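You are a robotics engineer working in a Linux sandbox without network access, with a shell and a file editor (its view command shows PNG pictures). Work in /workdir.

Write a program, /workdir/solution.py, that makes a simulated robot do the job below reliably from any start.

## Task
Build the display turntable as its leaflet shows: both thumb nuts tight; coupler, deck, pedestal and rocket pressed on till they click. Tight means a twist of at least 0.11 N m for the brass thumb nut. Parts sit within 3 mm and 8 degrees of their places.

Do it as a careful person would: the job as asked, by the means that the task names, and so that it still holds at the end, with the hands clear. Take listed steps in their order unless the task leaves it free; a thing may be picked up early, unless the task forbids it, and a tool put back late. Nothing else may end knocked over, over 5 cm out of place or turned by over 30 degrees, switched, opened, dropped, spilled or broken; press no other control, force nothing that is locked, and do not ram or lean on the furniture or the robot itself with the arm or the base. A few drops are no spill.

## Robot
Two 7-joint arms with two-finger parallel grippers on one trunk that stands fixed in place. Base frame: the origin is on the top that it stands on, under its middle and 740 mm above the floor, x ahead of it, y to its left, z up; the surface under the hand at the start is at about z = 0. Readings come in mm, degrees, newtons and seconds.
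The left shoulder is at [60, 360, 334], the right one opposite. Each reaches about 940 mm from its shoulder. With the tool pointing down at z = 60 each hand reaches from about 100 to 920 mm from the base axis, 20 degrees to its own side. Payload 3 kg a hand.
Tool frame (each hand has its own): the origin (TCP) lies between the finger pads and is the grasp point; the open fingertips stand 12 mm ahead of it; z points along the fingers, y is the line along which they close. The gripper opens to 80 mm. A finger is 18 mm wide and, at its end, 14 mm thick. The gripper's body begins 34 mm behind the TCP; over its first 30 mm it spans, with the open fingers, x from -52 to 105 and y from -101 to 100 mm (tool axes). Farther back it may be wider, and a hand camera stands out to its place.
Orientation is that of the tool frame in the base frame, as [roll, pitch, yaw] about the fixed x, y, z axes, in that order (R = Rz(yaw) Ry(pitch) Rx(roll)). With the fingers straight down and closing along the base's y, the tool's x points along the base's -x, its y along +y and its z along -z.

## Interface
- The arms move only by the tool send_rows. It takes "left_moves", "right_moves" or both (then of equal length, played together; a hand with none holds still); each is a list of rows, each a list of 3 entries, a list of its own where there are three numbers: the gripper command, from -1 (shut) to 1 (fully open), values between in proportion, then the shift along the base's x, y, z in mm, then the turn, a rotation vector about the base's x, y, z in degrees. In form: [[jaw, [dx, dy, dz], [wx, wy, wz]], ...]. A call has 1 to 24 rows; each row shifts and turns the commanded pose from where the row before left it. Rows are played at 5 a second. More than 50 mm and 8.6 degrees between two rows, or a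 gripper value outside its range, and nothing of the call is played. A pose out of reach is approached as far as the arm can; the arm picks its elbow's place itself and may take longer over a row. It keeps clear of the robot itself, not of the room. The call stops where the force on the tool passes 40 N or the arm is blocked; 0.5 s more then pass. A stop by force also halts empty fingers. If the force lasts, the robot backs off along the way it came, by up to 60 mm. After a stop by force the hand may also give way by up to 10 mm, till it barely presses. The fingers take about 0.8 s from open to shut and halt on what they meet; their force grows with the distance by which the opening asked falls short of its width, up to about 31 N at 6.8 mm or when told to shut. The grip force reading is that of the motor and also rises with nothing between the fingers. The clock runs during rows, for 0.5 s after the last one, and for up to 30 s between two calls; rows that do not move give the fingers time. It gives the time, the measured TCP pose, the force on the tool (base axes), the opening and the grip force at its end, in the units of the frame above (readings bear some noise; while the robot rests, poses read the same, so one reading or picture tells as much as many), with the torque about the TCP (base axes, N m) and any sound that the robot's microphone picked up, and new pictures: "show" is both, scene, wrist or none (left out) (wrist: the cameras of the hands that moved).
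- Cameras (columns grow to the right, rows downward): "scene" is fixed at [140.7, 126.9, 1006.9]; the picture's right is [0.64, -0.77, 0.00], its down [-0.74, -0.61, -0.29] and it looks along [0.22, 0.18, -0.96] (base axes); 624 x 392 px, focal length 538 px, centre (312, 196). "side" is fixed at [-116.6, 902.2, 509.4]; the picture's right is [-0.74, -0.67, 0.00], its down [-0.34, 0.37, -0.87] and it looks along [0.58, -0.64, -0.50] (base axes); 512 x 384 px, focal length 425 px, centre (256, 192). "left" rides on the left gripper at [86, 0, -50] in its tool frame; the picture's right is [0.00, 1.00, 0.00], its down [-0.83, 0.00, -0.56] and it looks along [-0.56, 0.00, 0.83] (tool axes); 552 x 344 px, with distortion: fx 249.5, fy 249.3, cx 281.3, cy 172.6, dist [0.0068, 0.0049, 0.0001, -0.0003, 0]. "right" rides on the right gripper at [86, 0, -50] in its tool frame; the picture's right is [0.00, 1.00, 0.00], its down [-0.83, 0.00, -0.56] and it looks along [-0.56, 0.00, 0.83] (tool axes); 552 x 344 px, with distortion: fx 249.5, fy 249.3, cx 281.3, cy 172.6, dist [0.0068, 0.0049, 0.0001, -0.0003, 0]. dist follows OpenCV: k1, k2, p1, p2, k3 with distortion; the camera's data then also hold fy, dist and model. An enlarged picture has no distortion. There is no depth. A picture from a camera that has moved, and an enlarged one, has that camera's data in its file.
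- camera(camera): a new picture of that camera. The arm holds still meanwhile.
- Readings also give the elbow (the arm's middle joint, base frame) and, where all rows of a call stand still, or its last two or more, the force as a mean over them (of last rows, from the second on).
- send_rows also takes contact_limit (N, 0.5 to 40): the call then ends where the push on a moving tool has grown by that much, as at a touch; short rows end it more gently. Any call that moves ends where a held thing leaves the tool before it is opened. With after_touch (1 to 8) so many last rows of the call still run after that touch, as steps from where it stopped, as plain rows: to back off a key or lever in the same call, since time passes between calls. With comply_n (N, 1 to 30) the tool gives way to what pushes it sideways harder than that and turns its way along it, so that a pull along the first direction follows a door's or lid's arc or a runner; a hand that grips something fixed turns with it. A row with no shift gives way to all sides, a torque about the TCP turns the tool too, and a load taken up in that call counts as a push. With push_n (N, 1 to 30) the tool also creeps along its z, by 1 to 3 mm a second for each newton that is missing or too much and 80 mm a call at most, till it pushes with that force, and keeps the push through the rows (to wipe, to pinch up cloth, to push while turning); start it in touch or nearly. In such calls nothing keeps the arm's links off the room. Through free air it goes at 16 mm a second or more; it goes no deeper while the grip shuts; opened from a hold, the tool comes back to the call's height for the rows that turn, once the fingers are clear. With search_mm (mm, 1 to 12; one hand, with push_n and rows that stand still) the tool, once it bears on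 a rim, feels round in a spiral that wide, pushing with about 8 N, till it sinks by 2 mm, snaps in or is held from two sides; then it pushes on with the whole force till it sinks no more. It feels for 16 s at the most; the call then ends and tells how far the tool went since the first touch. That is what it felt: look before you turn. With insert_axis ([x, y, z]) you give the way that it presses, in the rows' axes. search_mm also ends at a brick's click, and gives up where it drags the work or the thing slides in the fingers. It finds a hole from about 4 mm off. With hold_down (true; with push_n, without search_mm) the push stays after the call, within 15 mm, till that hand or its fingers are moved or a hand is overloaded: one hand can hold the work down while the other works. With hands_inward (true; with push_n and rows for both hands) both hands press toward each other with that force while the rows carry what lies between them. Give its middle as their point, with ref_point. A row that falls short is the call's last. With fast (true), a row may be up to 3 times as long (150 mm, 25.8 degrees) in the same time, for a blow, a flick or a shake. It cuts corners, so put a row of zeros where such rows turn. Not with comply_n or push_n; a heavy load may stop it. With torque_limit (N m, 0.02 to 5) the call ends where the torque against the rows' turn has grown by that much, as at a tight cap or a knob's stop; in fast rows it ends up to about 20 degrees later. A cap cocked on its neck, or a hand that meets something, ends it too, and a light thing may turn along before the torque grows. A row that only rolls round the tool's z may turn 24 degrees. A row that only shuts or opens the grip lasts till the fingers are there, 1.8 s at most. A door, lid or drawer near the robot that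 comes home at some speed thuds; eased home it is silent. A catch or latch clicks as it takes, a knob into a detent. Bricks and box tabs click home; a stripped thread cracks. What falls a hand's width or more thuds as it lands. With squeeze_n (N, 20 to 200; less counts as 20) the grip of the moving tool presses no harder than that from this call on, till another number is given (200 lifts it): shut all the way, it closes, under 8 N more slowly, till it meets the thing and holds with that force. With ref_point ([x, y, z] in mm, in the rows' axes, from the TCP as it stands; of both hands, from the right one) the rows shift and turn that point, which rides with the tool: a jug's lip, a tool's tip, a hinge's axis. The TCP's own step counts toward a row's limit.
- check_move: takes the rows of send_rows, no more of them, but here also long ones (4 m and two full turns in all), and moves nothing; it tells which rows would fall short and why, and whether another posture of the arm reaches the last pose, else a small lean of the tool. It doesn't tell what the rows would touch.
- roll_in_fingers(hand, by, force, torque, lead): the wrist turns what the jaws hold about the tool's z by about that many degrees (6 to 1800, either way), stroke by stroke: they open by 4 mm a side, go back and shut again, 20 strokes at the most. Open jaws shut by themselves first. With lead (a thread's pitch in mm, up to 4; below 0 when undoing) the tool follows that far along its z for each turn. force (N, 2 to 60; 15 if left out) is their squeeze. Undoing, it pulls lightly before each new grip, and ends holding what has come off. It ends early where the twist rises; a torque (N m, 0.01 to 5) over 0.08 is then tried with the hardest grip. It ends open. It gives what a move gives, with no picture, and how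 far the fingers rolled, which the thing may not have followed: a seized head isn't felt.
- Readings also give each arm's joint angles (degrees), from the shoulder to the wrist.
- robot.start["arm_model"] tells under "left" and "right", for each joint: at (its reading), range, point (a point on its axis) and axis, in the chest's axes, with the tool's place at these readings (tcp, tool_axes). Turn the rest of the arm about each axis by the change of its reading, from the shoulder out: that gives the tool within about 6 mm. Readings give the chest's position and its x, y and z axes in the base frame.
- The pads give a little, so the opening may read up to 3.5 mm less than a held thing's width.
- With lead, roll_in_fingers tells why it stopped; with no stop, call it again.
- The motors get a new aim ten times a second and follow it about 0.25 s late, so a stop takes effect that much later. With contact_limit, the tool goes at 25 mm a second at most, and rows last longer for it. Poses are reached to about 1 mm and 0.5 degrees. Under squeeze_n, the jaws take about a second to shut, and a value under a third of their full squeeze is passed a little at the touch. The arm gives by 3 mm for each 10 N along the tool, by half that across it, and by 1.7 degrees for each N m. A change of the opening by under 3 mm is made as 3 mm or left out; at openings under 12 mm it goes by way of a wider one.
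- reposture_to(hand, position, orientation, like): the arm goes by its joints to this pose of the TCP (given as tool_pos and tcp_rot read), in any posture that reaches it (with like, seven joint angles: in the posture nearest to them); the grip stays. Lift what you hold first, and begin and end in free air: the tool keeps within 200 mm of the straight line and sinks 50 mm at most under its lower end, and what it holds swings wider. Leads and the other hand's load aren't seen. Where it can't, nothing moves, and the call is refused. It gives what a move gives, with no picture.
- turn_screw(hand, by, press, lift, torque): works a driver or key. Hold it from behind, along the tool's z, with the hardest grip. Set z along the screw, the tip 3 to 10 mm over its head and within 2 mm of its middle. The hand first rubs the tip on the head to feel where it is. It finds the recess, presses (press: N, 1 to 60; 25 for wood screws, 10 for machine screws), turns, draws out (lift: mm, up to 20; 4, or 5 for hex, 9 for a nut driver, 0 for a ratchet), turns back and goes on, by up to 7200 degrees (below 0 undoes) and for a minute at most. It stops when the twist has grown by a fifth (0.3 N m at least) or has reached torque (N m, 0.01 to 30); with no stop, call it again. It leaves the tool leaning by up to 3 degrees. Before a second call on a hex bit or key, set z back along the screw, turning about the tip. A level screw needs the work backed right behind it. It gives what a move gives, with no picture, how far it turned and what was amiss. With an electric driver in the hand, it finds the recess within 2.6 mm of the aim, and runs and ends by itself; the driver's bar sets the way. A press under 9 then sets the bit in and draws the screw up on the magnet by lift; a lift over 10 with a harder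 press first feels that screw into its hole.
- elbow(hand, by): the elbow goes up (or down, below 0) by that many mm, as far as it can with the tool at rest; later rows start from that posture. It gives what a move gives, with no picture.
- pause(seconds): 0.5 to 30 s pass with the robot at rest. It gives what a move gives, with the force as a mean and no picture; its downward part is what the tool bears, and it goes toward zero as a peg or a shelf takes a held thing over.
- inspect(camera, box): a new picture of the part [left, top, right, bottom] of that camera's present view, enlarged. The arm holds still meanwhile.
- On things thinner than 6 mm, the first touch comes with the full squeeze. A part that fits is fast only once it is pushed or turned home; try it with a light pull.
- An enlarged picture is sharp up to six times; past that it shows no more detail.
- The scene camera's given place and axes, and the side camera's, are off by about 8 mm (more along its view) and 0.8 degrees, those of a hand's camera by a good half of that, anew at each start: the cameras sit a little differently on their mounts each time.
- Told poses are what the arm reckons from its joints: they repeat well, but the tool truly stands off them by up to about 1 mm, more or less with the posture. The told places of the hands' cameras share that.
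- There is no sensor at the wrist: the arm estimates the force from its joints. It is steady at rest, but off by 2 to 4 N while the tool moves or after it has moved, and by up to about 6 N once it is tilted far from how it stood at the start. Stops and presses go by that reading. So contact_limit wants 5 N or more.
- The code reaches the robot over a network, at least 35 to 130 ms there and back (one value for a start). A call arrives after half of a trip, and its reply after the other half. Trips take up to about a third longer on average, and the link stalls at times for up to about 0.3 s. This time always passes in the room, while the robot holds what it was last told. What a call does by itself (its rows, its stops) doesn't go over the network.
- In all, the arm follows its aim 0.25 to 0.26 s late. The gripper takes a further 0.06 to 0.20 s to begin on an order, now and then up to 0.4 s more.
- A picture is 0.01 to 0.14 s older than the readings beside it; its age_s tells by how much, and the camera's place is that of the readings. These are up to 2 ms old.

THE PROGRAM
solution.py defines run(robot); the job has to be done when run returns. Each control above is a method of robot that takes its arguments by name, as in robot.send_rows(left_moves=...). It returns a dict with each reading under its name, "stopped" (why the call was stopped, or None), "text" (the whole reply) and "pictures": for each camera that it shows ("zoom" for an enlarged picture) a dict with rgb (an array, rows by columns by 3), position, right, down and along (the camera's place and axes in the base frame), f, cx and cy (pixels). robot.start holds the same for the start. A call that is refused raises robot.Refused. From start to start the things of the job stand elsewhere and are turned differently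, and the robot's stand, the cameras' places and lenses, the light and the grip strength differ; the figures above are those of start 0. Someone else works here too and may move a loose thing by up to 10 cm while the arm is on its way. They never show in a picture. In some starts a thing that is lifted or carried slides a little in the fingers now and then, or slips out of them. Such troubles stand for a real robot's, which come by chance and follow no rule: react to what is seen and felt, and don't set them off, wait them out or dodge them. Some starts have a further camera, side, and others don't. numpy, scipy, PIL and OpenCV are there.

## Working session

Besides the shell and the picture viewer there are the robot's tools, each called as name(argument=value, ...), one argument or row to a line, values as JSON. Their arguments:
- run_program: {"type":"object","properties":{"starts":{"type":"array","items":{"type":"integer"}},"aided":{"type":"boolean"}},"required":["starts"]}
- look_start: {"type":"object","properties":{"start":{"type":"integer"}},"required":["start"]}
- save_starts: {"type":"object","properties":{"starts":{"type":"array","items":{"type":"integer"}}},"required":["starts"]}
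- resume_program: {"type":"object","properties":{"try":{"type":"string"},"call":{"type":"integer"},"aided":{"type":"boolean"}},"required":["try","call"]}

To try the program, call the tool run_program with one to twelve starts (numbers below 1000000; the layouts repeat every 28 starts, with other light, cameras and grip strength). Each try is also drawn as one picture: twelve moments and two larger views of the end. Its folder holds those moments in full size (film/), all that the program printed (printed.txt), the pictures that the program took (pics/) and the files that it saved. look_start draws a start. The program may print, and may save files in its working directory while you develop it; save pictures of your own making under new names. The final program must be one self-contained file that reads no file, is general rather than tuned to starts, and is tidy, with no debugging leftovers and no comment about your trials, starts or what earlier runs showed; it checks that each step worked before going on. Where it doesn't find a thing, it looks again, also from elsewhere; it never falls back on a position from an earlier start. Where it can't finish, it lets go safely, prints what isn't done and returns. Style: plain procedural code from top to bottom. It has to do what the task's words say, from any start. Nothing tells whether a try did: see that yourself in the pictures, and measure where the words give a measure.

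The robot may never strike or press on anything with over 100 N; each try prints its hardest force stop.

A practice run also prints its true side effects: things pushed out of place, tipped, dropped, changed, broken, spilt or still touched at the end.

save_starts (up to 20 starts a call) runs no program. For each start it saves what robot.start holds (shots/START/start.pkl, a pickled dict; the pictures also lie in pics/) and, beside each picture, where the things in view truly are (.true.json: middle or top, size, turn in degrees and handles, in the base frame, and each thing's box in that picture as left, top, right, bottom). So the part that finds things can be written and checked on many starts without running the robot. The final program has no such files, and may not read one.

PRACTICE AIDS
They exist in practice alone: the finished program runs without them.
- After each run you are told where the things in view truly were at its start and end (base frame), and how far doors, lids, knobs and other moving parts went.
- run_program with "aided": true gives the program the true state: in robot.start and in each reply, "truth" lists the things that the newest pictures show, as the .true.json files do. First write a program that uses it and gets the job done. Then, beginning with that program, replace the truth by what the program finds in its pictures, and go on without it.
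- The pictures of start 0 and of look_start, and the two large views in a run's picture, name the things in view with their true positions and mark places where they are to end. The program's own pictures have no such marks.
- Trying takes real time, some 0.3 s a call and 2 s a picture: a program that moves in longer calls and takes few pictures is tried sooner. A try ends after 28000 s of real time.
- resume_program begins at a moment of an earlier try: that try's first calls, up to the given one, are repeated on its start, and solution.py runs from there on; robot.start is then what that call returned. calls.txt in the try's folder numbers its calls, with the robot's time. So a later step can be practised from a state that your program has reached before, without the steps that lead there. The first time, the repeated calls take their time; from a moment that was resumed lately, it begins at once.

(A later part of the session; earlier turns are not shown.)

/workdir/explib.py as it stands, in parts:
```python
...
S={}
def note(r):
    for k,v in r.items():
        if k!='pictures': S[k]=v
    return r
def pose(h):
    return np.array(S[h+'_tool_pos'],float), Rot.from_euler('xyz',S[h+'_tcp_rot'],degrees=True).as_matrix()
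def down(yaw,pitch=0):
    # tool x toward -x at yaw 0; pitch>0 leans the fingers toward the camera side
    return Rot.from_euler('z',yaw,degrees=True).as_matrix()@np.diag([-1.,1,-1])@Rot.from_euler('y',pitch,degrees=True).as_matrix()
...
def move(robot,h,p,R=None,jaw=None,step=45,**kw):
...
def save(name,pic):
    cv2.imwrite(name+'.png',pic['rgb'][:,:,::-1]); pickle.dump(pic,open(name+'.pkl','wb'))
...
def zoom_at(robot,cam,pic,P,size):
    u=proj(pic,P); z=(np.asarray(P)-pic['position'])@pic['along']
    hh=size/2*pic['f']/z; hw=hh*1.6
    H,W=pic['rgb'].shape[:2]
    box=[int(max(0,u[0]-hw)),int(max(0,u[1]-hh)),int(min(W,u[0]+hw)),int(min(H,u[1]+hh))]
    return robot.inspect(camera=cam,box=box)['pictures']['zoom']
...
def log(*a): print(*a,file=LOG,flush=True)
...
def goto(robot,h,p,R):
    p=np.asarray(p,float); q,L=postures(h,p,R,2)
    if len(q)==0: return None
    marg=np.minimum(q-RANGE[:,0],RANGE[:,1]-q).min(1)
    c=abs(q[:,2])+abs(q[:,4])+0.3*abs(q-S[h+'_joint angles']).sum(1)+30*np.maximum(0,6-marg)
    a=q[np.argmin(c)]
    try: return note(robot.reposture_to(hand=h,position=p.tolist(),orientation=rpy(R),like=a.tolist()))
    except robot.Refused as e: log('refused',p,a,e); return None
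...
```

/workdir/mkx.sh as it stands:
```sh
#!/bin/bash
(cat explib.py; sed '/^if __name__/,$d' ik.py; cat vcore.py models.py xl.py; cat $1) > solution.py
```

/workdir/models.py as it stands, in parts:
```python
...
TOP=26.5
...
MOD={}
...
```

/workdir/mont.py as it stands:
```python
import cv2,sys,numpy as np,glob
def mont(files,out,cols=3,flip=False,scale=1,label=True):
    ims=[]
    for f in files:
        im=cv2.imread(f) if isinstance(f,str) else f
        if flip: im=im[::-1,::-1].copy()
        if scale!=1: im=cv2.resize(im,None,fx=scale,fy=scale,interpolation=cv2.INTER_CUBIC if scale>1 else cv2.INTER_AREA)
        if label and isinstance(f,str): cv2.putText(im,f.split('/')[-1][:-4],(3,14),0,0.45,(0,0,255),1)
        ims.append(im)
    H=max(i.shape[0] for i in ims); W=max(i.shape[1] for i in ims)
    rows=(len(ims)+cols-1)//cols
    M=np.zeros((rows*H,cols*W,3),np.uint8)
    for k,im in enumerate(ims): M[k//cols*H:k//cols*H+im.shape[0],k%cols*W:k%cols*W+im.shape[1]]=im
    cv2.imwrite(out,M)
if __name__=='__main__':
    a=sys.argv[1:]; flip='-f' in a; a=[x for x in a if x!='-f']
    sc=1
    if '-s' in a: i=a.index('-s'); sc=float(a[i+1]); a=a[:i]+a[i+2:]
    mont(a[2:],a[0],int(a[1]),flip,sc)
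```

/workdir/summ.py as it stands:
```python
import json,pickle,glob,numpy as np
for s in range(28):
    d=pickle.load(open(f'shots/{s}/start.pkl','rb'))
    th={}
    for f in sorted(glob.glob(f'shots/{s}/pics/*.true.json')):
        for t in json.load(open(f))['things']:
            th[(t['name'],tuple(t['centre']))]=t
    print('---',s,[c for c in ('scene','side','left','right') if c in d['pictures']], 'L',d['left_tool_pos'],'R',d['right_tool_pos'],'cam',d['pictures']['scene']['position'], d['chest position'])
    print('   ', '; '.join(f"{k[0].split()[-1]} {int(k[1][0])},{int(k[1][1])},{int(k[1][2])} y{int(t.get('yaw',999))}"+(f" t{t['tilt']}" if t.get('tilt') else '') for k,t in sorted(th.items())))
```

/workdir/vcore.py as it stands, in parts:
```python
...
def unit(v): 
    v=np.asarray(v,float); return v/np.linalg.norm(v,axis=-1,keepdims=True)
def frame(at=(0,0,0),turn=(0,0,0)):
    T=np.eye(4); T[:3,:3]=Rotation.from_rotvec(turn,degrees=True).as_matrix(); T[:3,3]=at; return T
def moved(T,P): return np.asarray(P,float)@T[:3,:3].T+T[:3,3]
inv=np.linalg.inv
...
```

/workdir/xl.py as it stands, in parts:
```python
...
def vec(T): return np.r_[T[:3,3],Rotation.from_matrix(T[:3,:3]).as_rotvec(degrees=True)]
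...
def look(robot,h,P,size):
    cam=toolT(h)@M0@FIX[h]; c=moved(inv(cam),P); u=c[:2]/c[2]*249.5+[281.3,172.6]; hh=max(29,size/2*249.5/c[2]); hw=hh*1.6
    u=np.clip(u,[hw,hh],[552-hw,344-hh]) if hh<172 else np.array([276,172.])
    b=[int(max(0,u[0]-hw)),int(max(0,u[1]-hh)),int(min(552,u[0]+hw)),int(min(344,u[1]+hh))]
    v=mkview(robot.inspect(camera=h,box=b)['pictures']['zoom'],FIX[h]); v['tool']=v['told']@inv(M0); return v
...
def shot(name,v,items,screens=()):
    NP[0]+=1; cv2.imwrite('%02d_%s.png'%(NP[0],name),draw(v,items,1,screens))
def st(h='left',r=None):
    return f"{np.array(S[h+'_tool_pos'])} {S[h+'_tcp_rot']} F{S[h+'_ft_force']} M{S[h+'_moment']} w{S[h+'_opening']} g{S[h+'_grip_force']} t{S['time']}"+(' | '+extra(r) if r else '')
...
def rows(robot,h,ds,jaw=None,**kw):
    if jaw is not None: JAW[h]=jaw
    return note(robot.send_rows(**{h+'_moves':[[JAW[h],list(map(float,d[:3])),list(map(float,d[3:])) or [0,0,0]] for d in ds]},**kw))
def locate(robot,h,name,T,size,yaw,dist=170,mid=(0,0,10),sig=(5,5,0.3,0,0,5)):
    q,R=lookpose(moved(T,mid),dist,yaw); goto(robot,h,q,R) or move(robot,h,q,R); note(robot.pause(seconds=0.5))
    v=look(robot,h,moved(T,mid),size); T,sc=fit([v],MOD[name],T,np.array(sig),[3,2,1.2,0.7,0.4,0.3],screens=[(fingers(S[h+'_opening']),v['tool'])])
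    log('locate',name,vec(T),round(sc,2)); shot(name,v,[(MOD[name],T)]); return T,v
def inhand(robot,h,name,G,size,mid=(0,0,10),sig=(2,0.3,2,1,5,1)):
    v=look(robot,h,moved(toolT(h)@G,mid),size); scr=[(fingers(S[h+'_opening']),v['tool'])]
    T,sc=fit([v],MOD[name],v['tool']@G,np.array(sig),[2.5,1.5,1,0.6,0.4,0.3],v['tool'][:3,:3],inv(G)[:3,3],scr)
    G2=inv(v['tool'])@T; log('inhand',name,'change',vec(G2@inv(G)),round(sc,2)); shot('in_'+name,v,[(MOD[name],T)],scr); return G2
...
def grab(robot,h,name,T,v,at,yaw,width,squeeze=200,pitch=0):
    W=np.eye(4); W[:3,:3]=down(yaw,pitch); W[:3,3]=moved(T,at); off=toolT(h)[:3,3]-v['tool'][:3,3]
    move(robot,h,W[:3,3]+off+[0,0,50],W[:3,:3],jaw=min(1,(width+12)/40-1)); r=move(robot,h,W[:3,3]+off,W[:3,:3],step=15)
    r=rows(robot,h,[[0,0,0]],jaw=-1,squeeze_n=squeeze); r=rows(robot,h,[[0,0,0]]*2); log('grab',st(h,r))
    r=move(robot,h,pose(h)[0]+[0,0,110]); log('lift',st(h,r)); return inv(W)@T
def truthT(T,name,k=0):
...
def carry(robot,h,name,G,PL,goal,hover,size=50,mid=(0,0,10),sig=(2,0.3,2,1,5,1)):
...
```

View /workdir/runs/011_start26/film.png

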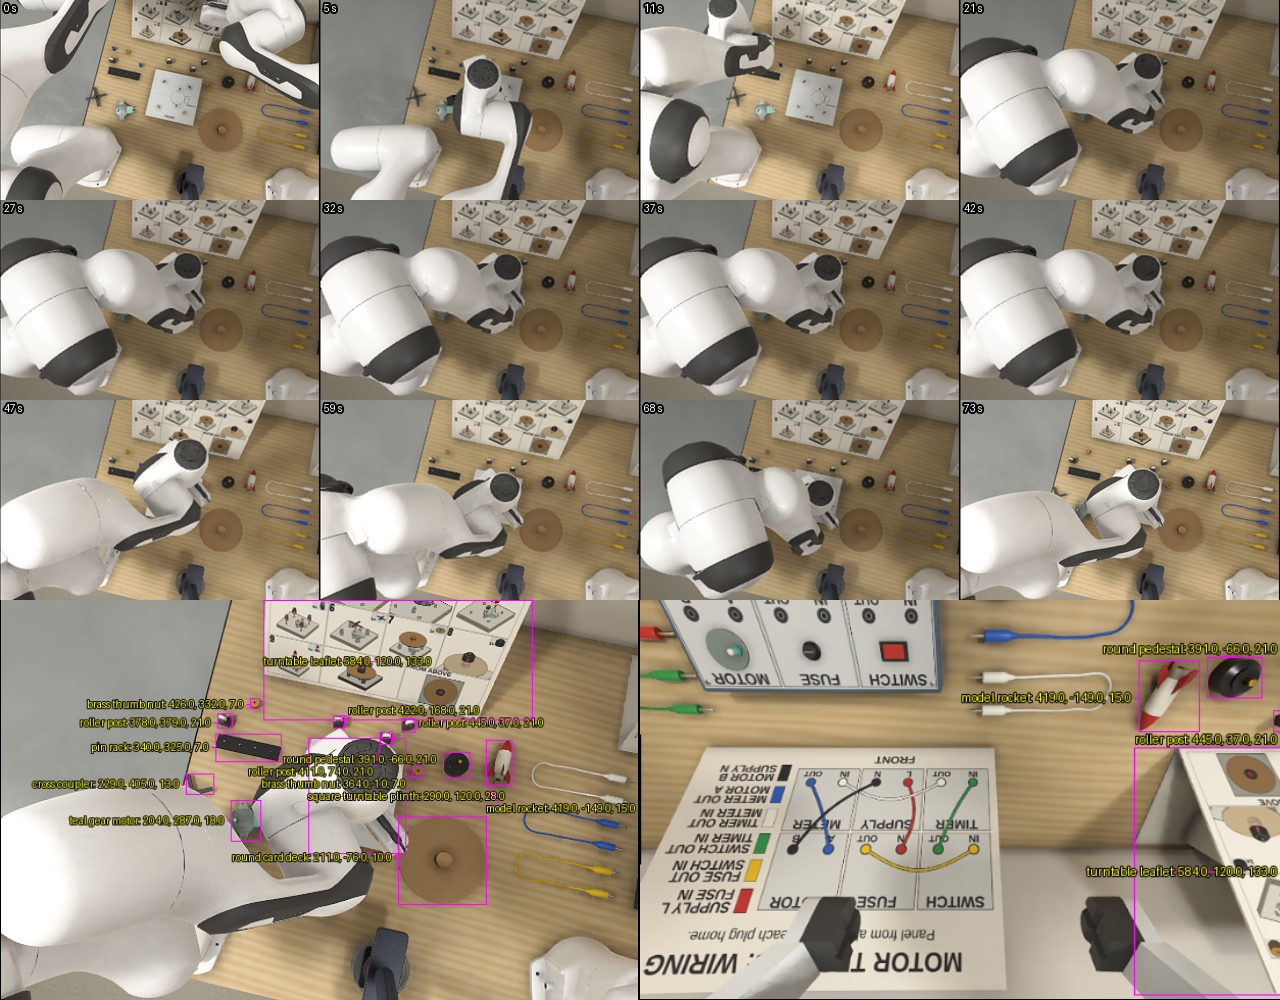

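```bash
cd /workdir; cat > t5.py <<'E'
import pickle,cv2,numpy as np
from mont import mont
L=pickle.load(open('runs/010_start26/L.pkl','rb'))
print([(i,z['name']) for i,z in enumerate(L)])
ims=[z['rgb'][::-1,::-1,::-1].copy() for z in L if 'motor' in z['name']]
mont(ims[:4],'v/m.png',2)
E
python3 t5.py
```

```text
[(0, 'motor'), (1, 'motor'), (2, 'spacer'), (3, 'spacer'), (4, 'spacer'), (5, 'spacer'), (6, 'spacer'), (7, 'post'), (8, 'post'), (9, 'post'), (10, 'post'), (11, 'nut'), (12, 'nut'), (13, 'nut'), (14, 'nut'), (15, 'nut'), (16, 'coupler'), (17, 'coupler'), (18, 'coupler'), (19, 'coupler'), (20, 'deck'), (21, 'deck'), (22, 'deck'), (23, 'deck'), (24, 'deck'), (25, 'pedestal'), (26, 'pedestal'), (27, 'pedestal'), (28, 'pedestal'), (29, 'pedestal'), (30, 'rocket'), (31, 'rocket'), (32, 'rocket'), (33, 'rocket'), (34, 'rocket'), (35, 'rack'), (36, 'rack'), (37, 'rack')]
```

View /workdir/v/m.png

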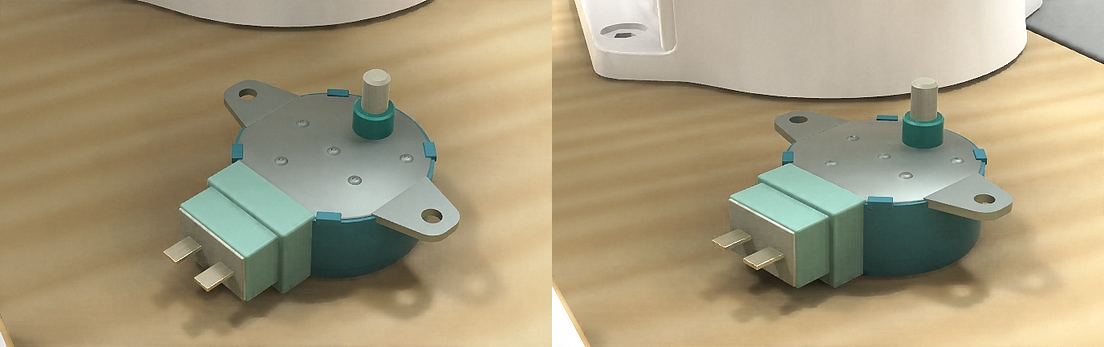

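```bash
cd /workdir; cat >> xl.py <<'E'
def show(robot,h,name,size=70):
    cam=np.array([141.4,127.5,1019.8]); p=np.array([380,0,620.]); z=unit(cam-p)
    for a in range(0,360,45):
        x=unit(np.cross(z,[np.cos(np.radians(a)),np.sin(np.radians(a)),0])); R=np.c_[x,np.cross(z,x),z]
        p0,R0=pose(h); move(robot,h,np.r_[p0[:2],250])
        if goto(robot,h,p,R): break
    pic=robot.camera(camera='scene')['pictures']['scene']
    save('under_'+name,zoom_at(robot,'scene',pic,p+15*z,size))
    goto(robot,h,np.array([330,50,250.]),down(60))
def plinth_guess(): return frame((291.4,119.1,0),(0,0,-89.9))
E
cat > e2.py <<'E'
def run(robot):
    note(robot.start); h='right'
    move(robot,'left',[380,600,350])
    PL,v=locate(robot,h,'plinth',plinth_guess(),200,60,230,(0,0,30))
    P,v=locate(robot,h,'motor',frame((205,286.4,0),(0,0,-74))@frame((-11,0,0)),100,106,200,(8,0,15))
    G=grab(robot,h,'motor',P,v,(30,0,15),106,26.4)
    G=inhand(robot,h,'motor',G,100,(5,0,15))
    goal=frame((14,0,TOP+1.5))
    G,PL,v=carry(robot,h,'motor',G,PL,goal,13,100,(5,0,15))
    for k in range(2):
        G=inhand(robot,h,'motor',G,100,(5,0,15))
        v=look(robot,h,moved(PL@goal,(0,0,30)),90); log('err',vec(inv(PL@goal)@v['tool']@G))
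        shot('m',v,[(MOD['plinth'],PL),(MOD['motor'],v['tool']@G)])
        if k==0: r=rows(robot,h,[[0,0,-2]]*8,contact_limit=8); log('down',st(h,r))
E
./mkx.sh e2.py
```

```text
(no output)
```

resume_program(
  try="011_start26",
  call=87,
)

```text
start 26: the program ran to its end; ended at 95 s after 25 calls; force stops 0; side effects: tt motor is still touched; picture: runs/012_start26/film.png
truly, at the start (base frame, mm): square turntable plinth middle [290.0, 120.0, 28.0], turned -90.0 degrees; teal gear motor middle [204.0, 287.0, 18.0], turned -74.0 degrees; nylon spacer middle [426.0, 386.0, 10.0], turned 93.0 degrees; nylon spacer middle [385.0, 270.0, 10.0], turned -149.0 degrees; roller post middle [378.0, 379.0, 21.0], turned -93.0 degrees; roller post middle [422.0, 168.0, 21.0], turned -78.0 degrees; roller post middle [445.0, 37.0, 21.0], turned -68.0 degrees; roller post middle [411.0, 74.0, 21.0], turned -83.0 degrees; brass thumb nut middle [364.0, 1.0, 7.0], turned -84.0 degrees; brass thumb nut middle [426.0, 332.0, 7.0], turned -22.0 degrees; cross coupler middle [229.0, 405.0, 13.0], turned -153.0 degrees; round card deck middle [211.0, -76.0, 10.0], turned 93.0 degrees; round pedestal middle [391.0, -66.0, 21.0], turned 81.0 degrees; model rocket middle [419.0, -149.0, 15.0], turned -7.0 degrees; turntable leaflet middle [584.0, 120.0, 133.0], turned -90.0 degrees; pin rack middle [340.0, 325.0, 7.0], turned -90.0 degrees
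truly, at the end (base frame, mm): square turntable plinth middle [290.0, 120.0, 28.0], turned -90.0 degrees; teal gear motor middle [290.0, 96.0, 57.0], turned -90.0 degrees; nylon spacer middle [322.0, 106.0, 37.0], turned 55.0 degrees; nylon spacer middle [259.0, 106.0, 37.0], turned 146.0 degrees; roller post middle [378.0, 379.0, 21.0], turned -93.0 degrees; roller post middle [422.0, 168.0, 21.0], turned -78.0 degrees; roller post middle [445.0, 37.0, 21.0], turned -68.0 degrees; roller post middle [411.0, 74.0, 21.0], turned -83.0 degrees; brass thumb nut middle [364.0, 1.0, 7.0], turned -84.0 degrees; brass thumb nut middle [426.0, 332.0, 7.0], turned -22.0 degrees; cross coupler middle [229.0, 405.0, 13.0], turned -153.0 degrees; round card deck middle [211.0, -76.0, 10.0], turned 93.0 degrees; round pedestal middle [391.0, -66.0, 21.0], turned 81.0 degrees; model rocket middle [419.0, -149.0, 15.0], turned -7.0 degrees; pin rack middle [340.0, 325.0, 7.0], turned -90.0 degrees; turntable leaflet middle [584.0, 120.0, 133.0], turned -90.0 degrees
```

```bash
cd /workdir; cat runs/012_start26/log.txt | cut -c1-260; python3 mont.py v/m.png 3 -f runs/012_start26/0[2-9]_*.png
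```

```text
locate plinth [290.53 120.52  -0.21   0.    -0.   -90.15] 0.9
locate motor [201.6  297.36   0.22   0.    -0.   -74.6 ] 0.66
grab [210.  268.3  14.8] [-179.7, 0.1, -73.8] F[-1.1, 0.8, -0.1] M[-0.06, -0.05, 0.06] w26.8 g36.5 t87.1 | 
lift [209.7 267.6 124.7] [-179.8, -0.1, -73.8] F[-0.7, 0.5, -0.8] M[-0.08, -0.1, -0.28] w26.8 g37.3 t88.3 | 
inhand motor change [ 0.24  0.01 -0.34 -1.22 -4.02 -0.08] 0.65
inhand motor change [ 0.39 -0.1  -0.5   0.47 -0.76  0.3 ] 0.61
plinth [290.8  120.55  -0.39   0.02  -0.01 -90.12] 0.89
hover err [-0.1  -0.07  0.73  0.25  0.23  0.07] [290.5  76.9  55.2] [-179.1, -4.5, -89.3] F[-0.9, -1.1, 2.8] M[0.07, 0.08, 0.21] w26.8 g36.9 t93.6 | 
inhand motor change [ 0.34  0.02 -1.23  0.04 -5.72 -0.25] 0.7
err [-0.99 -0.23 17.98  0.18  5.94  0.37]
down [290.4  76.6  54.7] [-179.0, -4.6, -89.4] F[0.0, -1.3, 0.1] M[0.1, 0.06, 0.03] w26.7 g37.1 t95.0 | stopped in row 3 (right hand): the force on the tool changed by as much as was asked; the commanded pose now lies on the row's line, as far along as the too
inhand motor change [-0.1   0.04  0.15 -0.61  0.41 -0.23] 0.74
err [-0.86 -0.48 16.87 -0.32  5.4   0.49]
```

View /workdir/v/m.png

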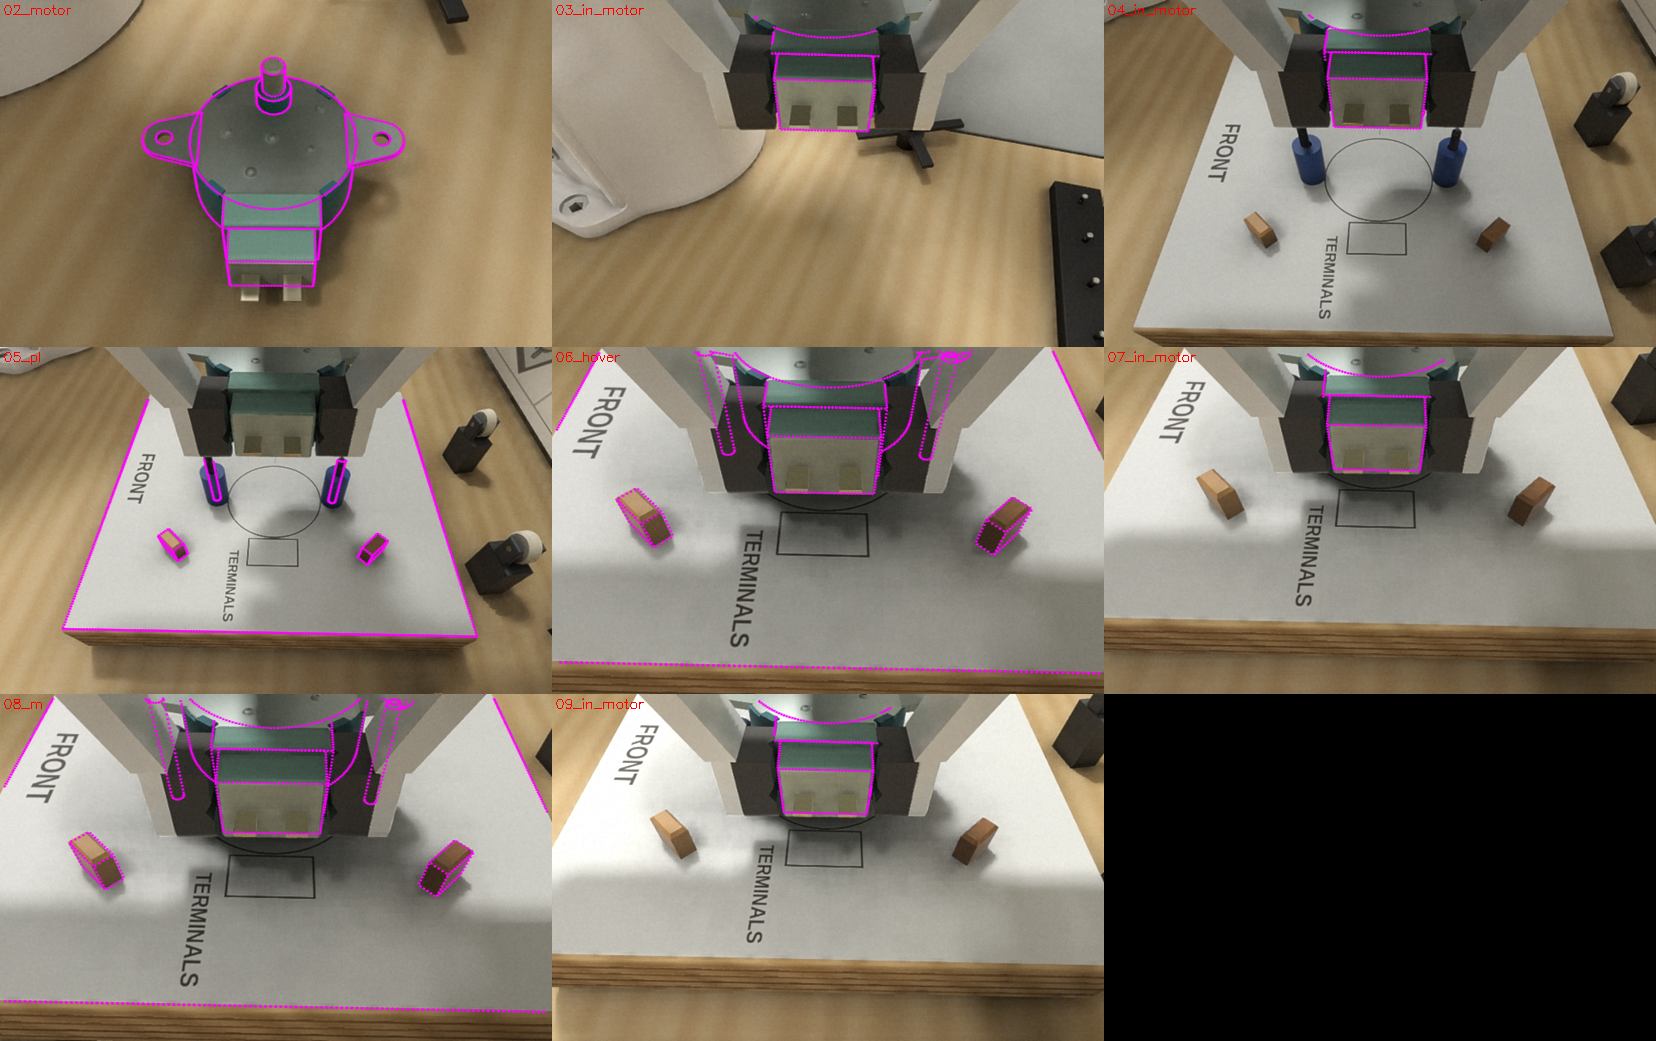

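```bash
cd /workdir; sed -i 's/(30,0,15),106,26.4/(30,0,15),-74,26.4/' e2.py; ./mkx.sh e2.py; python3 summ.py | grep -v '^---' | python3 -c "
import sys,re
for k,l in enumerate(sys.stdin):
    print(k, ' | '.join(x.strip() for x in l.split(';') if x.strip().split()[0] in ('plinth','motor','coupler','deck')))
"
```

```text
0 coupler 150,502,13 y68 | deck 353,38,10 y-80 | plinth 332,261,28 y-92 | motor 295,414,18 y-90
1 coupler 297,649,13 y22 | deck 286,149,10 y-82 | plinth 346,360,28 y-87 | motor 301,520,18 y-101
2 coupler 104,487,13 y44 | deck 206,89,10 y-93 | plinth 279,314,28 y-95 | motor 245,464,18 y-90
3 coupler 259,559,13 y87 | deck 225,57,10 y-80 | plinth 339,262,28 y-92 | motor 185,444,18 y-135
4 coupler 122,503,13 y86 | deck 260,44,10 y104 | plinth 314,257,28 y-96 | motor 281,426,18 y-93
5 coupler 200,377,13 y-140 | deck 165,-98,10 y-70 | plinth 290,120,28 y-90 | motor 130,144,18 y114
6 coupler 205,431,13 y-98 | deck 201,-98,10 y-10 | plinth 300,118,28 y-92 | motor 231,279,18 y-88
7 coupler 212,365,13 y-50 | deck 267,-112,10 y-101 | plinth 290,120,28 y-90 | motor 245,264,18 y-90
8 coupler 297,447,13 y-81 | deck 243,-46,10 y-10 | plinth 314,158,28 y-87 | motor 289,333,18 y-98
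9 coupler 92,657,13 y159 | deck 161,201,10 y-106 | plinth 290,420,28 y-90 | motor 252,587,18 y-89
10 coupler 183,453,13 y-167 | deck 267,-50,10 y19 | plinth 340,170,28 y-90 | motor 185,286,18 y157
11 coupler 212,387,13 y-136 | deck 317,-47,10 y-84 | plinth 264,164,28 y-178 | motor 434,228,18 y142
12 coupler 306,745,13 y61 | deck 226,254,10 y-19 | plinth 333,473,28 y-85 | motor 325,623,18 y0
13 coupler 189,464,13 y-153 | deck 289,-38,10 y-97 | plinth 340,170,28 y-90 | motor 313,324,18 y-84
14 coupler 242,372,13 y-1 | deck 257,-76,10 y-175 | plinth 292,118,28 y-88 | motor 240,276,18 y-96
15 coupler 193,364,13 y-9 | deck 248,-108,10 y-76 | plinth 232,112,28 y5 | motor 259,265,18 y-93
16 coupler 174,472,13 y-71 | deck 284,-60,10 y-99 | plinth 340,170,28 y-90 | motor 233,350,18 y116
17 coupler 246,744,13 y-170 | deck 302,257,10 y-96 | plinth 312,452,28 y-89 | motor 286,633,18 y-106
18 coupler 216,395,13 y-137 | deck 187,-104,10 y-81 | plinth 290,120,28 y-90 | motor 198,273,18 y86
19 coupler 154,631,13 y65 | deck 272,175,10 y-86 | plinth 340,370,28 y-90 | motor 184,484,18 y-102
20 coupler 193,361,13 y119 | deck 196,-49,10 y0 | plinth 320,164,28 y-94 | motor 297,346,18 y-90
21 coupler 180,424,13 y-113 | deck 238,-31,10 y95 | plinth 340,170,28 y-90 | motor 309,319,18 y-89
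22 coupler 479,463,13 y-93 | deck 155,-8,10 y86 | plinth 339,192,28 y-88 | motor 304,415,18 y15
23 coupler 309,428,13 y161 | deck 283,-62,10 y-101 | plinth 340,170,28 y-90 | motor 282,317,18 y-97
24 coupler 285,464,13 y54 | deck 245,-43,10 y88 | plinth 340,170,28 y-90 | motor 251,347,18 y-112
25 coupler 156,715,13 y92 | deck 307,240,10 y-93 | plinth 344,468,28 y-91 | motor 319,616,18 y-92
26 coupler 229,405,13 y-153 | deck 211,-76,10 y93 | plinth 290,120,28 y-90 | motor 204,287,18 y-74
27 coupler 223,417,13 y62 | deck 273,-104,10 y-72 | plinth 290,120,28 y-90 | motor 193,274,18 y-102
```

resume_program(
  try="011_start26",
  call=87,
)

```text
start 26: the program ran to its end; ended at 99 s after 25 calls; force stops 0; side effects: none; picture: runs/013_start26/film.png
truly, at the start (base frame, mm): square turntable plinth middle [290.0, 120.0, 28.0], turned -90.0 degrees; teal gear motor middle [204.0, 287.0, 18.0], turned -74.0 degrees; nylon spacer middle [426.0, 386.0, 10.0], turned 93.0 degrees; nylon spacer middle [385.0, 270.0, 10.0], turned -149.0 degrees; roller post middle [378.0, 379.0, 21.0], turned -93.0 degrees; roller post middle [422.0, 168.0, 21.0], turned -78.0 degrees; roller post middle [445.0, 37.0, 21.0], turned -68.0 degrees; roller post middle [411.0, 74.0, 21.0], turned -83.0 degrees; brass thumb nut middle [364.0, 1.0, 7.0], turned -84.0 degrees; brass thumb nut middle [426.0, 332.0, 7.0], turned -22.0 degrees; cross coupler middle [229.0, 405.0, 13.0], turned -153.0 degrees; round card deck middle [211.0, -76.0, 10.0], turned 93.0 degrees; round pedestal middle [391.0, -66.0, 21.0], turned 81.0 degrees; model rocket middle [419.0, -149.0, 15.0], turned -7.0 degrees; turntable leaflet middle [584.0, 120.0, 133.0], turned -90.0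 degrees; pin rack middle [340.0, 325.0, 7.0], turned -90.0 degrees
truly, at the end (base frame, mm): square turntable plinth middle [290.0, 120.0, 28.0], turned -90.0 degrees; teal gear motor middle [204.0, 287.0, 18.0], turned -74.0 degrees; nylon spacer middle [322.0, 106.0, 37.0], turned 55.0 degrees; nylon spacer middle [259.0, 106.0, 37.0], turned 146.0 degrees; roller post middle [378.0, 379.0, 21.0], turned -93.0 degrees; roller post middle [422.0, 168.0, 21.0], turned -78.0 degrees; roller post middle [445.0, 37.0, 21.0], turned -68.0 degrees; roller post middle [411.0, 74.0, 21.0], turned -83.0 degrees; brass thumb nut middle [364.0, 1.0, 7.0], turned -84.0 degrees; brass thumb nut middle [426.0, 332.0, 7.0], turned -22.0 degrees; cross coupler middle [229.0, 405.0, 13.0], turned -153.0 degrees; round card deck middle [211.0, -76.0, 10.0], turned 93.0 degrees; round pedestal middle [391.0, -66.0, 21.0], turned 81.0 degrees; model rocket middle [419.0, -149.0, 15.0], turned -7.0 degrees; pin rack middle [340.0, 325.0, 7.0], turned -90.0 degrees; turntable leaflet middle [584.0, 120.0, 133.0], turned -90.0 degrees
```

```bash
cd /workdir; cat runs/013_start26/log.txt | cut -c1-360; cat runs/013_start26/printed.txt | cut -c1-400
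```

```text
locate plinth [290.63 120.4   -0.34   0.    -0.   -90.13] 0.9
locate motor [201.66 297.25   0.27   0.    -0.   -74.65] 0.66
grab [209.8 266.8  97. ] [-180.0, 0.1, 17.7] F[-0.4, -0.3, 0.6] M[0.11, 0.03, 0.01] w0.0 g28.7 t88.5 | 
lift [210.3 266.2 206.9] [-180.0, 0.1, 17.7] F[0.1, 0.4, -0.5] M[0.06, 0.23, 0.1] w0.0 g28.5 t89.7 | 
inhand motor change [-0.09  0.06  1.07 -0.26  1.5   0.4 ] 0.15
inhand motor change [-0.25 -0.11  0.22  0.92 -0.12 -0.25] 0.16
plinth [290.87 120.17  -0.31   0.05  -0.13 -90.2 ] 0.83
hover err [-0.39  0.53 -0.06  0.07 -0.28 -0.16] [290.7  76.6  56.9] [179.3, 1.7, 90.4] F[-0.2, 0.5, 1.3] M[0.08, 0.1, -0.05] w0.0 g28.5 t96.0 | 
inhand motor change [-0.24  0.18  0.37  1.    0.01 -0.57] 0.2
err [ 0.31  0.24 12.01 -0.98 -0.32  0.39]
down [291.1  76.8  40.5] [179.3, 1.7, 90.4] F[-0.9, 0.7, 0.7] M[0.0, 0.04, -0.12] w0.0 g28.8 t98.5 | 
inhand motor change [ 0.99  0.08  0.09  0.98  2.37 -0.48] 0.3
err [-1.87 -0.36 -2.59 -1.97  2.06  0.86]
```

```bash
cd /workdir; cat runs/013_start26/printed.txt; tail -25 runs/013_start26/calls.txt | cut -c1-300;  python3 mont.py v/m.png 2 runs/013_start26/film/*0[3-6]*.png; ls runs/013_start26/film
```

```text
88 76.1 s send_rows
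89 78.6 s reposture_to
90 79.6 s pause
91 79.7 s inspect
92 81.5 s reposture_to
93 82.5 s pause
94 82.6 s inspect
95 85.6 s send_rows
96 86.4 s send_rows
97 87.6 s send_rows
98 88.5 s send_rows
99 89.7 s send_rows
100 89.8 s inspect
101 90.6 s send_rows
102 93.4 s reposture_to
103 94.4 s pause
104 94.5 s inspect
105 94.6 s inspect
106 96.0 s send_rows
107 96.1 s inspect
108 96.2 s inspect
109 96.3 s inspect
110 98.5 s send_rows
111 98.5 s inspect
112 98.6 s inspect
00_71s.png
01_76s.png
02_76s.png
03_81s.png
04_81s.png
05_88s.png
06_88s.png
07_93s.png
08_93s.png
09_98s.png
10_98s.png
11_99s.png
```

```bash
cd /workdir; python3 - <<'E'
s=open('xl.py').read()
old=s[s.index("    move(robot,h,W[:3,3]+off+[0,0,50]"):s.index("    r=rows(robot,h,[[0,0,0]],jaw=-1,squeeze_n")]
new="""    r=goto(robot,h,W[:3,3]+off+[0,0,90],W[:3,:3]); log('above',st(h,r),S[h+'_joint angles'])
    move(robot,h,W[:3,3]+off+[0,0,40],W[:3,:3],jaw=min(1,(width+12)/40-1)); r=move(robot,h,W[:3,3]+off,W[:3,:3],step=15); log('at',st(h,r))
"""
open('xl.py','w').write(s.replace(old,new))
E
./mkx.sh e2.py
```

```text
(no output)
```

resume_program(
  try="011_start26",
  call=87,
)

```text
start 26: the program ran to its end; ended at 101 s after 26 calls; force stops 0; side effects: none; picture: runs/014_start26/film.png
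truly, at the start (base frame, mm): square turntable plinth middle [290.0, 120.0, 28.0], turned -90.0 degrees; teal gear motor middle [204.0, 287.0, 18.0], turned -74.0 degrees; nylon spacer middle [426.0, 386.0, 10.0], turned 93.0 degrees; nylon spacer middle [385.0, 270.0, 10.0], turned -149.0 degrees; roller post middle [378.0, 379.0, 21.0], turned -93.0 degrees; roller post middle [422.0, 168.0, 21.0], turned -78.0 degrees; roller post middle [445.0, 37.0, 21.0], turned -68.0 degrees; roller post middle [411.0, 74.0, 21.0], turned -83.0 degrees; brass thumb nut middle [364.0, 1.0, 7.0], turned -84.0 degrees; brass thumb nut middle [426.0, 332.0, 7.0], turned -22.0 degrees; cross coupler middle [229.0, 405.0, 13.0], turned -153.0 degrees; round card deck middle [211.0, -76.0, 10.0], turned 93.0 degrees; round pedestal middle [391.0, -66.0, 21.0], turned 81.0 degrees; model rocket middle [419.0, -149.0, 15.0], turned -7.0 degrees; turntable leaflet middle [584.0, 120.0, 133.0], turned -90.0 degrees; pin rack middle [340.0, 325.0, 7.0], turned -90.0 degrees
truly, at the end (base frame, mm): square turntable plinth middle [290.0, 120.0, 28.0], turned -90.0 degrees; teal gear motor middle [201.0, 276.0, 18.0], turned -83.0 degrees; nylon spacer middle [322.0, 106.0, 37.0], turned 55.0 degrees; nylon spacer middle [259.0, 106.0, 37.0], turned 146.0 degrees; roller post middle [378.0, 379.0, 21.0], turned -93.0 degrees; roller post middle [422.0, 168.0, 21.0], turned -78.0 degrees; roller post middle [445.0, 37.0, 21.0], turned -68.0 degrees; roller post middle [411.0, 74.0, 21.0], turned -83.0 degrees; brass thumb nut middle [364.0, 1.0, 7.0], turned -84.0 degrees; brass thumb nut middle [426.0, 332.0, 7.0], turned -22.0 degrees; cross coupler middle [229.0, 405.0, 13.0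], turned -153.0 degrees; round card deck middle [211.0, -76.0, 10.0], turned 93.0 degrees; round pedestal middle [391.0, -66.0, 21.0], turned 81.0 degrees; model rocket middle [419.0, -149.0, 15.0], turned -7.0 degrees; pin rack middle [340.0, 325.0, 7.0], turned -90.0 degrees; turntable leaflet middle [584.0, 120.0, 133.0], turned -90.0 degrees
STOP stopped in row 3 (right hand): the held thing left the tool; the commanded pose is now the measured one
```

```bash
cd /workdir; cat runs/014_start26/log.txt | cut -c1-420; python3 mont.py v/m.png 2 runs/014_start26/film/0[4-7]*.png
```

```text
locate plinth [290.59 120.44  -0.33   0.    -0.   -90.13] 0.91
locate motor [201.71 297.29   0.24  -0.     0.   -74.47] 0.64
above [209.5 268.3 105.5] [179.9, 0.0, 106.0] F[-0.6, -0.1, 1.0] M[0.15, 0.07, 0.03] w80.0 g0.1 t87.6 |  [61.3, 35.3, 16.4, 105.1, -14.4, 41.6, -200.3]
at [208.6 268.3  15.3] [179.9, 0.0, 106.1] F[-0.2, 0.1, 0.6] M[0.09, 0.22, 0.09] w38.7 g0.1 t89.7 | 
grab [209.1 268.   15.1] [-179.7, 0.0, 106.0] F[-0.8, 0.4, 1.1] M[0.14, 0.16, 0.07] w26.7 g37.6 t91.7 | 
lift [209.8 267.1 124.8] [-179.8, -0.1, 106.0] F[-1.1, -0.1, -0.5] M[0.14, 0.07, -0.02] w0.0 g29.2 t92.9 | stopped in row 3 (right hand): the held thing left the tool; the commanded pose is now the measured one STOP stopped in row 3 (right hand): the held thing left the tool; the commanded pose is now the measured one
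inhand motor change [-0.35  0.16  1.45 -0.    1.21  0.38] 0.22
inhand motor change [-0.42 -0.01  0.15  0.21 -0.39 -0.01] 0.15
plinth [290.85 120.25  -0.16   0.03  -0.11 -90.18] 0.83
hover err [-0.12 -0.24  0.09 -0.24 -0.02 -0.33] [290.1  77.   57.3] [-179.9, 0.8, 90.3] F[-0.6, 0.3, 1.4] M[0.14, 0.12, -0.02] w0.0 g28.8 t97.9 | 
inhand motor change [-1.46  0.02  0.17  0.74 -1.46 -0.12] 0.22
err [ 1.77 -0.35 12.28 -0.96 -1.47 -0.23]
down [289.7  76.5  41.4] [-179.9, 0.8, 90.3] F[0.1, 0.8, 1.3] M[-0.02, 0.28, 0.03] w0.0 g28.7 t100.3 | 
inhand motor change [ 2.71  0.01  0.76 -0.89  5.78  0.18] 0.32
err [-2.18 -0.48 -1.39 -0.13  4.33 -0.39]
```

View /workdir/v/m.png

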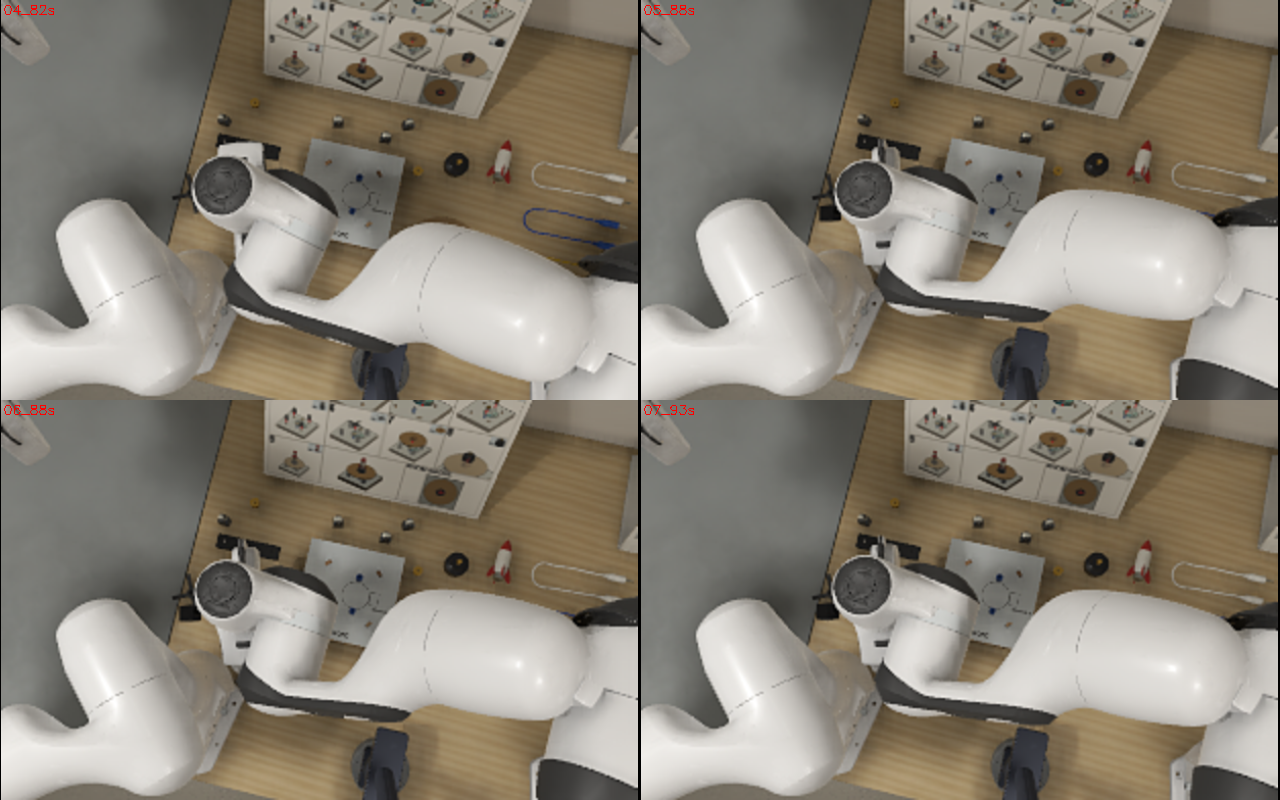

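```bash
cd /workdir; python3 - <<'E'
s=open('xl.py').read()
s=s.replace("""    r=move(robot,h,pose(h)[0]+[0,0,110]); log('lift',st(h,r)); return inv(W)@T""",
"""    r=move(robot,h,pose(h)[0]+[0,0,10],step=5); log('lift',st(h,r))
    r=move(robot,h,pose(h)[0]+[0,0,100],step=20); log('lift',st(h,r)); return inv(W)@T""")
open('xl.py','w').write(s)
s=open('e2.py').read()
a=s.index("    P,v=locate(robot,h,'motor'"); b=s.index("    G=inhand(robot,h,'motor',G,100,(5,0,15))\n    goal")
s=s[:a]+"""    P=frame((205,286.4,0),(0,0,-74))@frame((-11,0,0))
    for k in range(3):
        for j in range(2): P,v=locate(robot,h,'motor',P,100,106,200,(8,0,15),sig=(10,10,0.3,0,0,10))
        G=grab(robot,h,'motor',P,v,(30,0,15),vec(P)[5],26.4)
        if S[h+'_opening']>20: break
        rows(robot,h,[[0,0,0]],jaw=1)
    else: return
"""+s[b:]
open('e2.py','w').write(s)
E
./mkx.sh e2.py
```

```text
(no output)
```

resume_program(
  try="011_start26",
  call=87,
)

```text
start 26: the program ran to its end; ended at 105 s after 30 calls; force stops 0; side effects: tt motor is still touched; picture: runs/015_start26/film.png
truly, at the start (base frame, mm): square turntable plinth middle [290.0, 120.0, 28.0], turned -90.0 degrees; teal gear motor middle [204.0, 287.0, 18.0], turned -74.0 degrees; nylon spacer middle [426.0, 386.0, 10.0], turned 93.0 degrees; nylon spacer middle [385.0, 270.0, 10.0], turned -149.0 degrees; roller post middle [378.0, 379.0, 21.0], turned -93.0 degrees; roller post middle [422.0, 168.0, 21.0], turned -78.0 degrees; roller post middle [445.0, 37.0, 21.0], turned -68.0 degrees; roller post middle [411.0, 74.0, 21.0], turned -83.0 degrees; brass thumb nut middle [364.0, 1.0, 7.0], turned -84.0 degrees; brass thumb nut middle [426.0, 332.0, 7.0], turned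 -22.0 degrees; cross coupler middle [229.0, 405.0, 13.0], turned -153.0 degrees; round card deck middle [211.0, -76.0, 10.0], turned 93.0 degrees; round pedestal middle [391.0, -66.0, 21.0], turned 81.0 degrees; model rocket middle [419.0, -149.0, 15.0], turned -7.0 degrees; turntable leaflet middle [584.0, 120.0, 133.0], turned -90.0 degrees; pin rack middle [340.0, 325.0, 7.0], turned -90.0 degrees
truly, at the end (base frame, mm): square turntable plinth middle [290.0, 120.0, 28.0], turned -90.0 degrees; teal gear motor middle [291.0, 95.0, 47.0], turned -90.0 degrees; nylon spacer middle [322.0, 107.0, 37.0], turned 55.0 degrees; nylon spacer middle [259.0, 106.0, 37.0], turned 146.0 degrees; roller post middle [378.0, 379.0, 21.0], turned -93.0 degrees; roller post middle [422.0, 168.0, 21.0], turned -78.0 degrees; roller post middle [445.0, 37.0, 21.0], turned -68.0 degrees; roller post middle [411.0, 74.0, 21.0], turned -83.0 degrees; brass thumb nut middle [364.0, 1.0, 7.0], turned -84.0 degrees; brass thumb nut middle [426.0, 332.0, 7.0], turned -22.0 degrees; cross coupler middle [229.0, 405.0, 13.0], turned -153.0 degrees; round card deck middle [211.0, -76.0, 10.0], turned 93.0 degrees; round pedestal middle [391.0, -66.0, 21.0], turned 81.0 degrees; model rocket middle [419.0, -149.0, 15.0], turned -7.0 degrees; pin rack middle [340.0, 325.0, 7.0], turned -90.0 degrees; turntable leaflet middle [584.0, 120.0, 133.0], turned -90.0 degrees
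```

```bash
cd /workdir; cat runs/015_start26/log.txt | cut -c1-300; ls runs/015_start26/*.png | tr '\n' ' '; python3 mont.py v/m.png 2 -f runs/015_start26/0[4679]_*.png
```

```text
locate plinth [290.59 120.44  -0.33   0.    -0.   -90.13] 0.91
locate motor [201.7  297.29   0.24  -0.     0.   -74.47] 0.64
locate motor [201.62 297.32   0.26  -0.     0.   -74.53] 0.68
above [209.  268.3 105.8] [179.8, 0.2, 105.4] F[-0.6, -0.7, -0.5] M[0.25, 0.17, -0.21] w80.0 g0.1 t89.6 |  [62.1, 35.2, 15.7, 104.9, -13.9, 41.8, -199.9]
at [209.7 268.7  15.1] [179.8, -0.1, 105.4] F[-0.2, 0.0, -0.1] M[0.11, 0.11, 0.08] w38.7 g0.1 t91.7 | 
grab [209.7 268.5  15. ] [179.8, -0.1, 105.4] F[-0.1, 0.1, -0.2] M[0.13, 0.1, 0.08] w26.8 g37.1 t93.6 | 
lift [210.1 267.8  24.7] [179.8, 0.0, 105.4] F[-0.1, -0.4, -2.6] M[0.17, 0.13, -0.13] w26.8 g37.1 t94.6 | 
lift [209.2 267.2 125.3] [179.9, 0.0, 105.4] F[-0.6, 0.1, -2.0] M[0.0, 0.04, -0.07] w26.8 g36.1 t96.2 | 
inhand motor change [ 1.86 -0.11 -1.14 -0.38 -1.   -0.19] 0.56
inhand motor change [-0.55  0.22  1.61  0.73  0.98 -0.45] 0.57
plinth [290.9  120.37  -0.31   0.04  -0.05 -90.19] 0.79
hover err [-0.09  0.53  0.08  0.04 -0.04 -0.05] [291.1  75.2  55.8] [179.6, 0.0, 89.1] F[-0.7, 0.8, 1.0] M[-0.05, 0.0, -0.02] w26.8 g36.8 t101.5 | 
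inhand motor change [ 0.01  0.02  0.02  0.05  0.01 -0.06] 0.58
err [-0.    0.5  13.06 -0.01 -0.02 -0.01]
down [291.   75.5  43.4] [179.7, -0.1, 89.1] F[-1.2, -1.1, 2.0] M[0.29, -0.05, 0.12] w26.8 g36.8 t104.3 | stopped in row 8 (right hand): the force on the tool changed by as much as was asked; the commanded pose now lies on the row's line, as far along as the tool got STOP stopped in row 8 (right han
inhand motor change [-0.03 -0.08  0.04  0.12  0.06  0.08] 0.56
err [-0.89  0.45  0.57 -0.11  0.13 -0.07]
runs/015_start26/01_plinth.png runs/015_start26/02_motor.png runs/015_start26/03_motor.png runs/015_start26/04_in_motor.png runs/015_start26/05_in_motor.png runs/015_start26/06_pl.png runs/015_start26/07_hover.png runs/015_start26/08_in_motor.png runs/015_start26/09_m.png runs/015_start26/10_in_motor.png runs/015_start26/11_m.png runs/015_start26/film.png 
```

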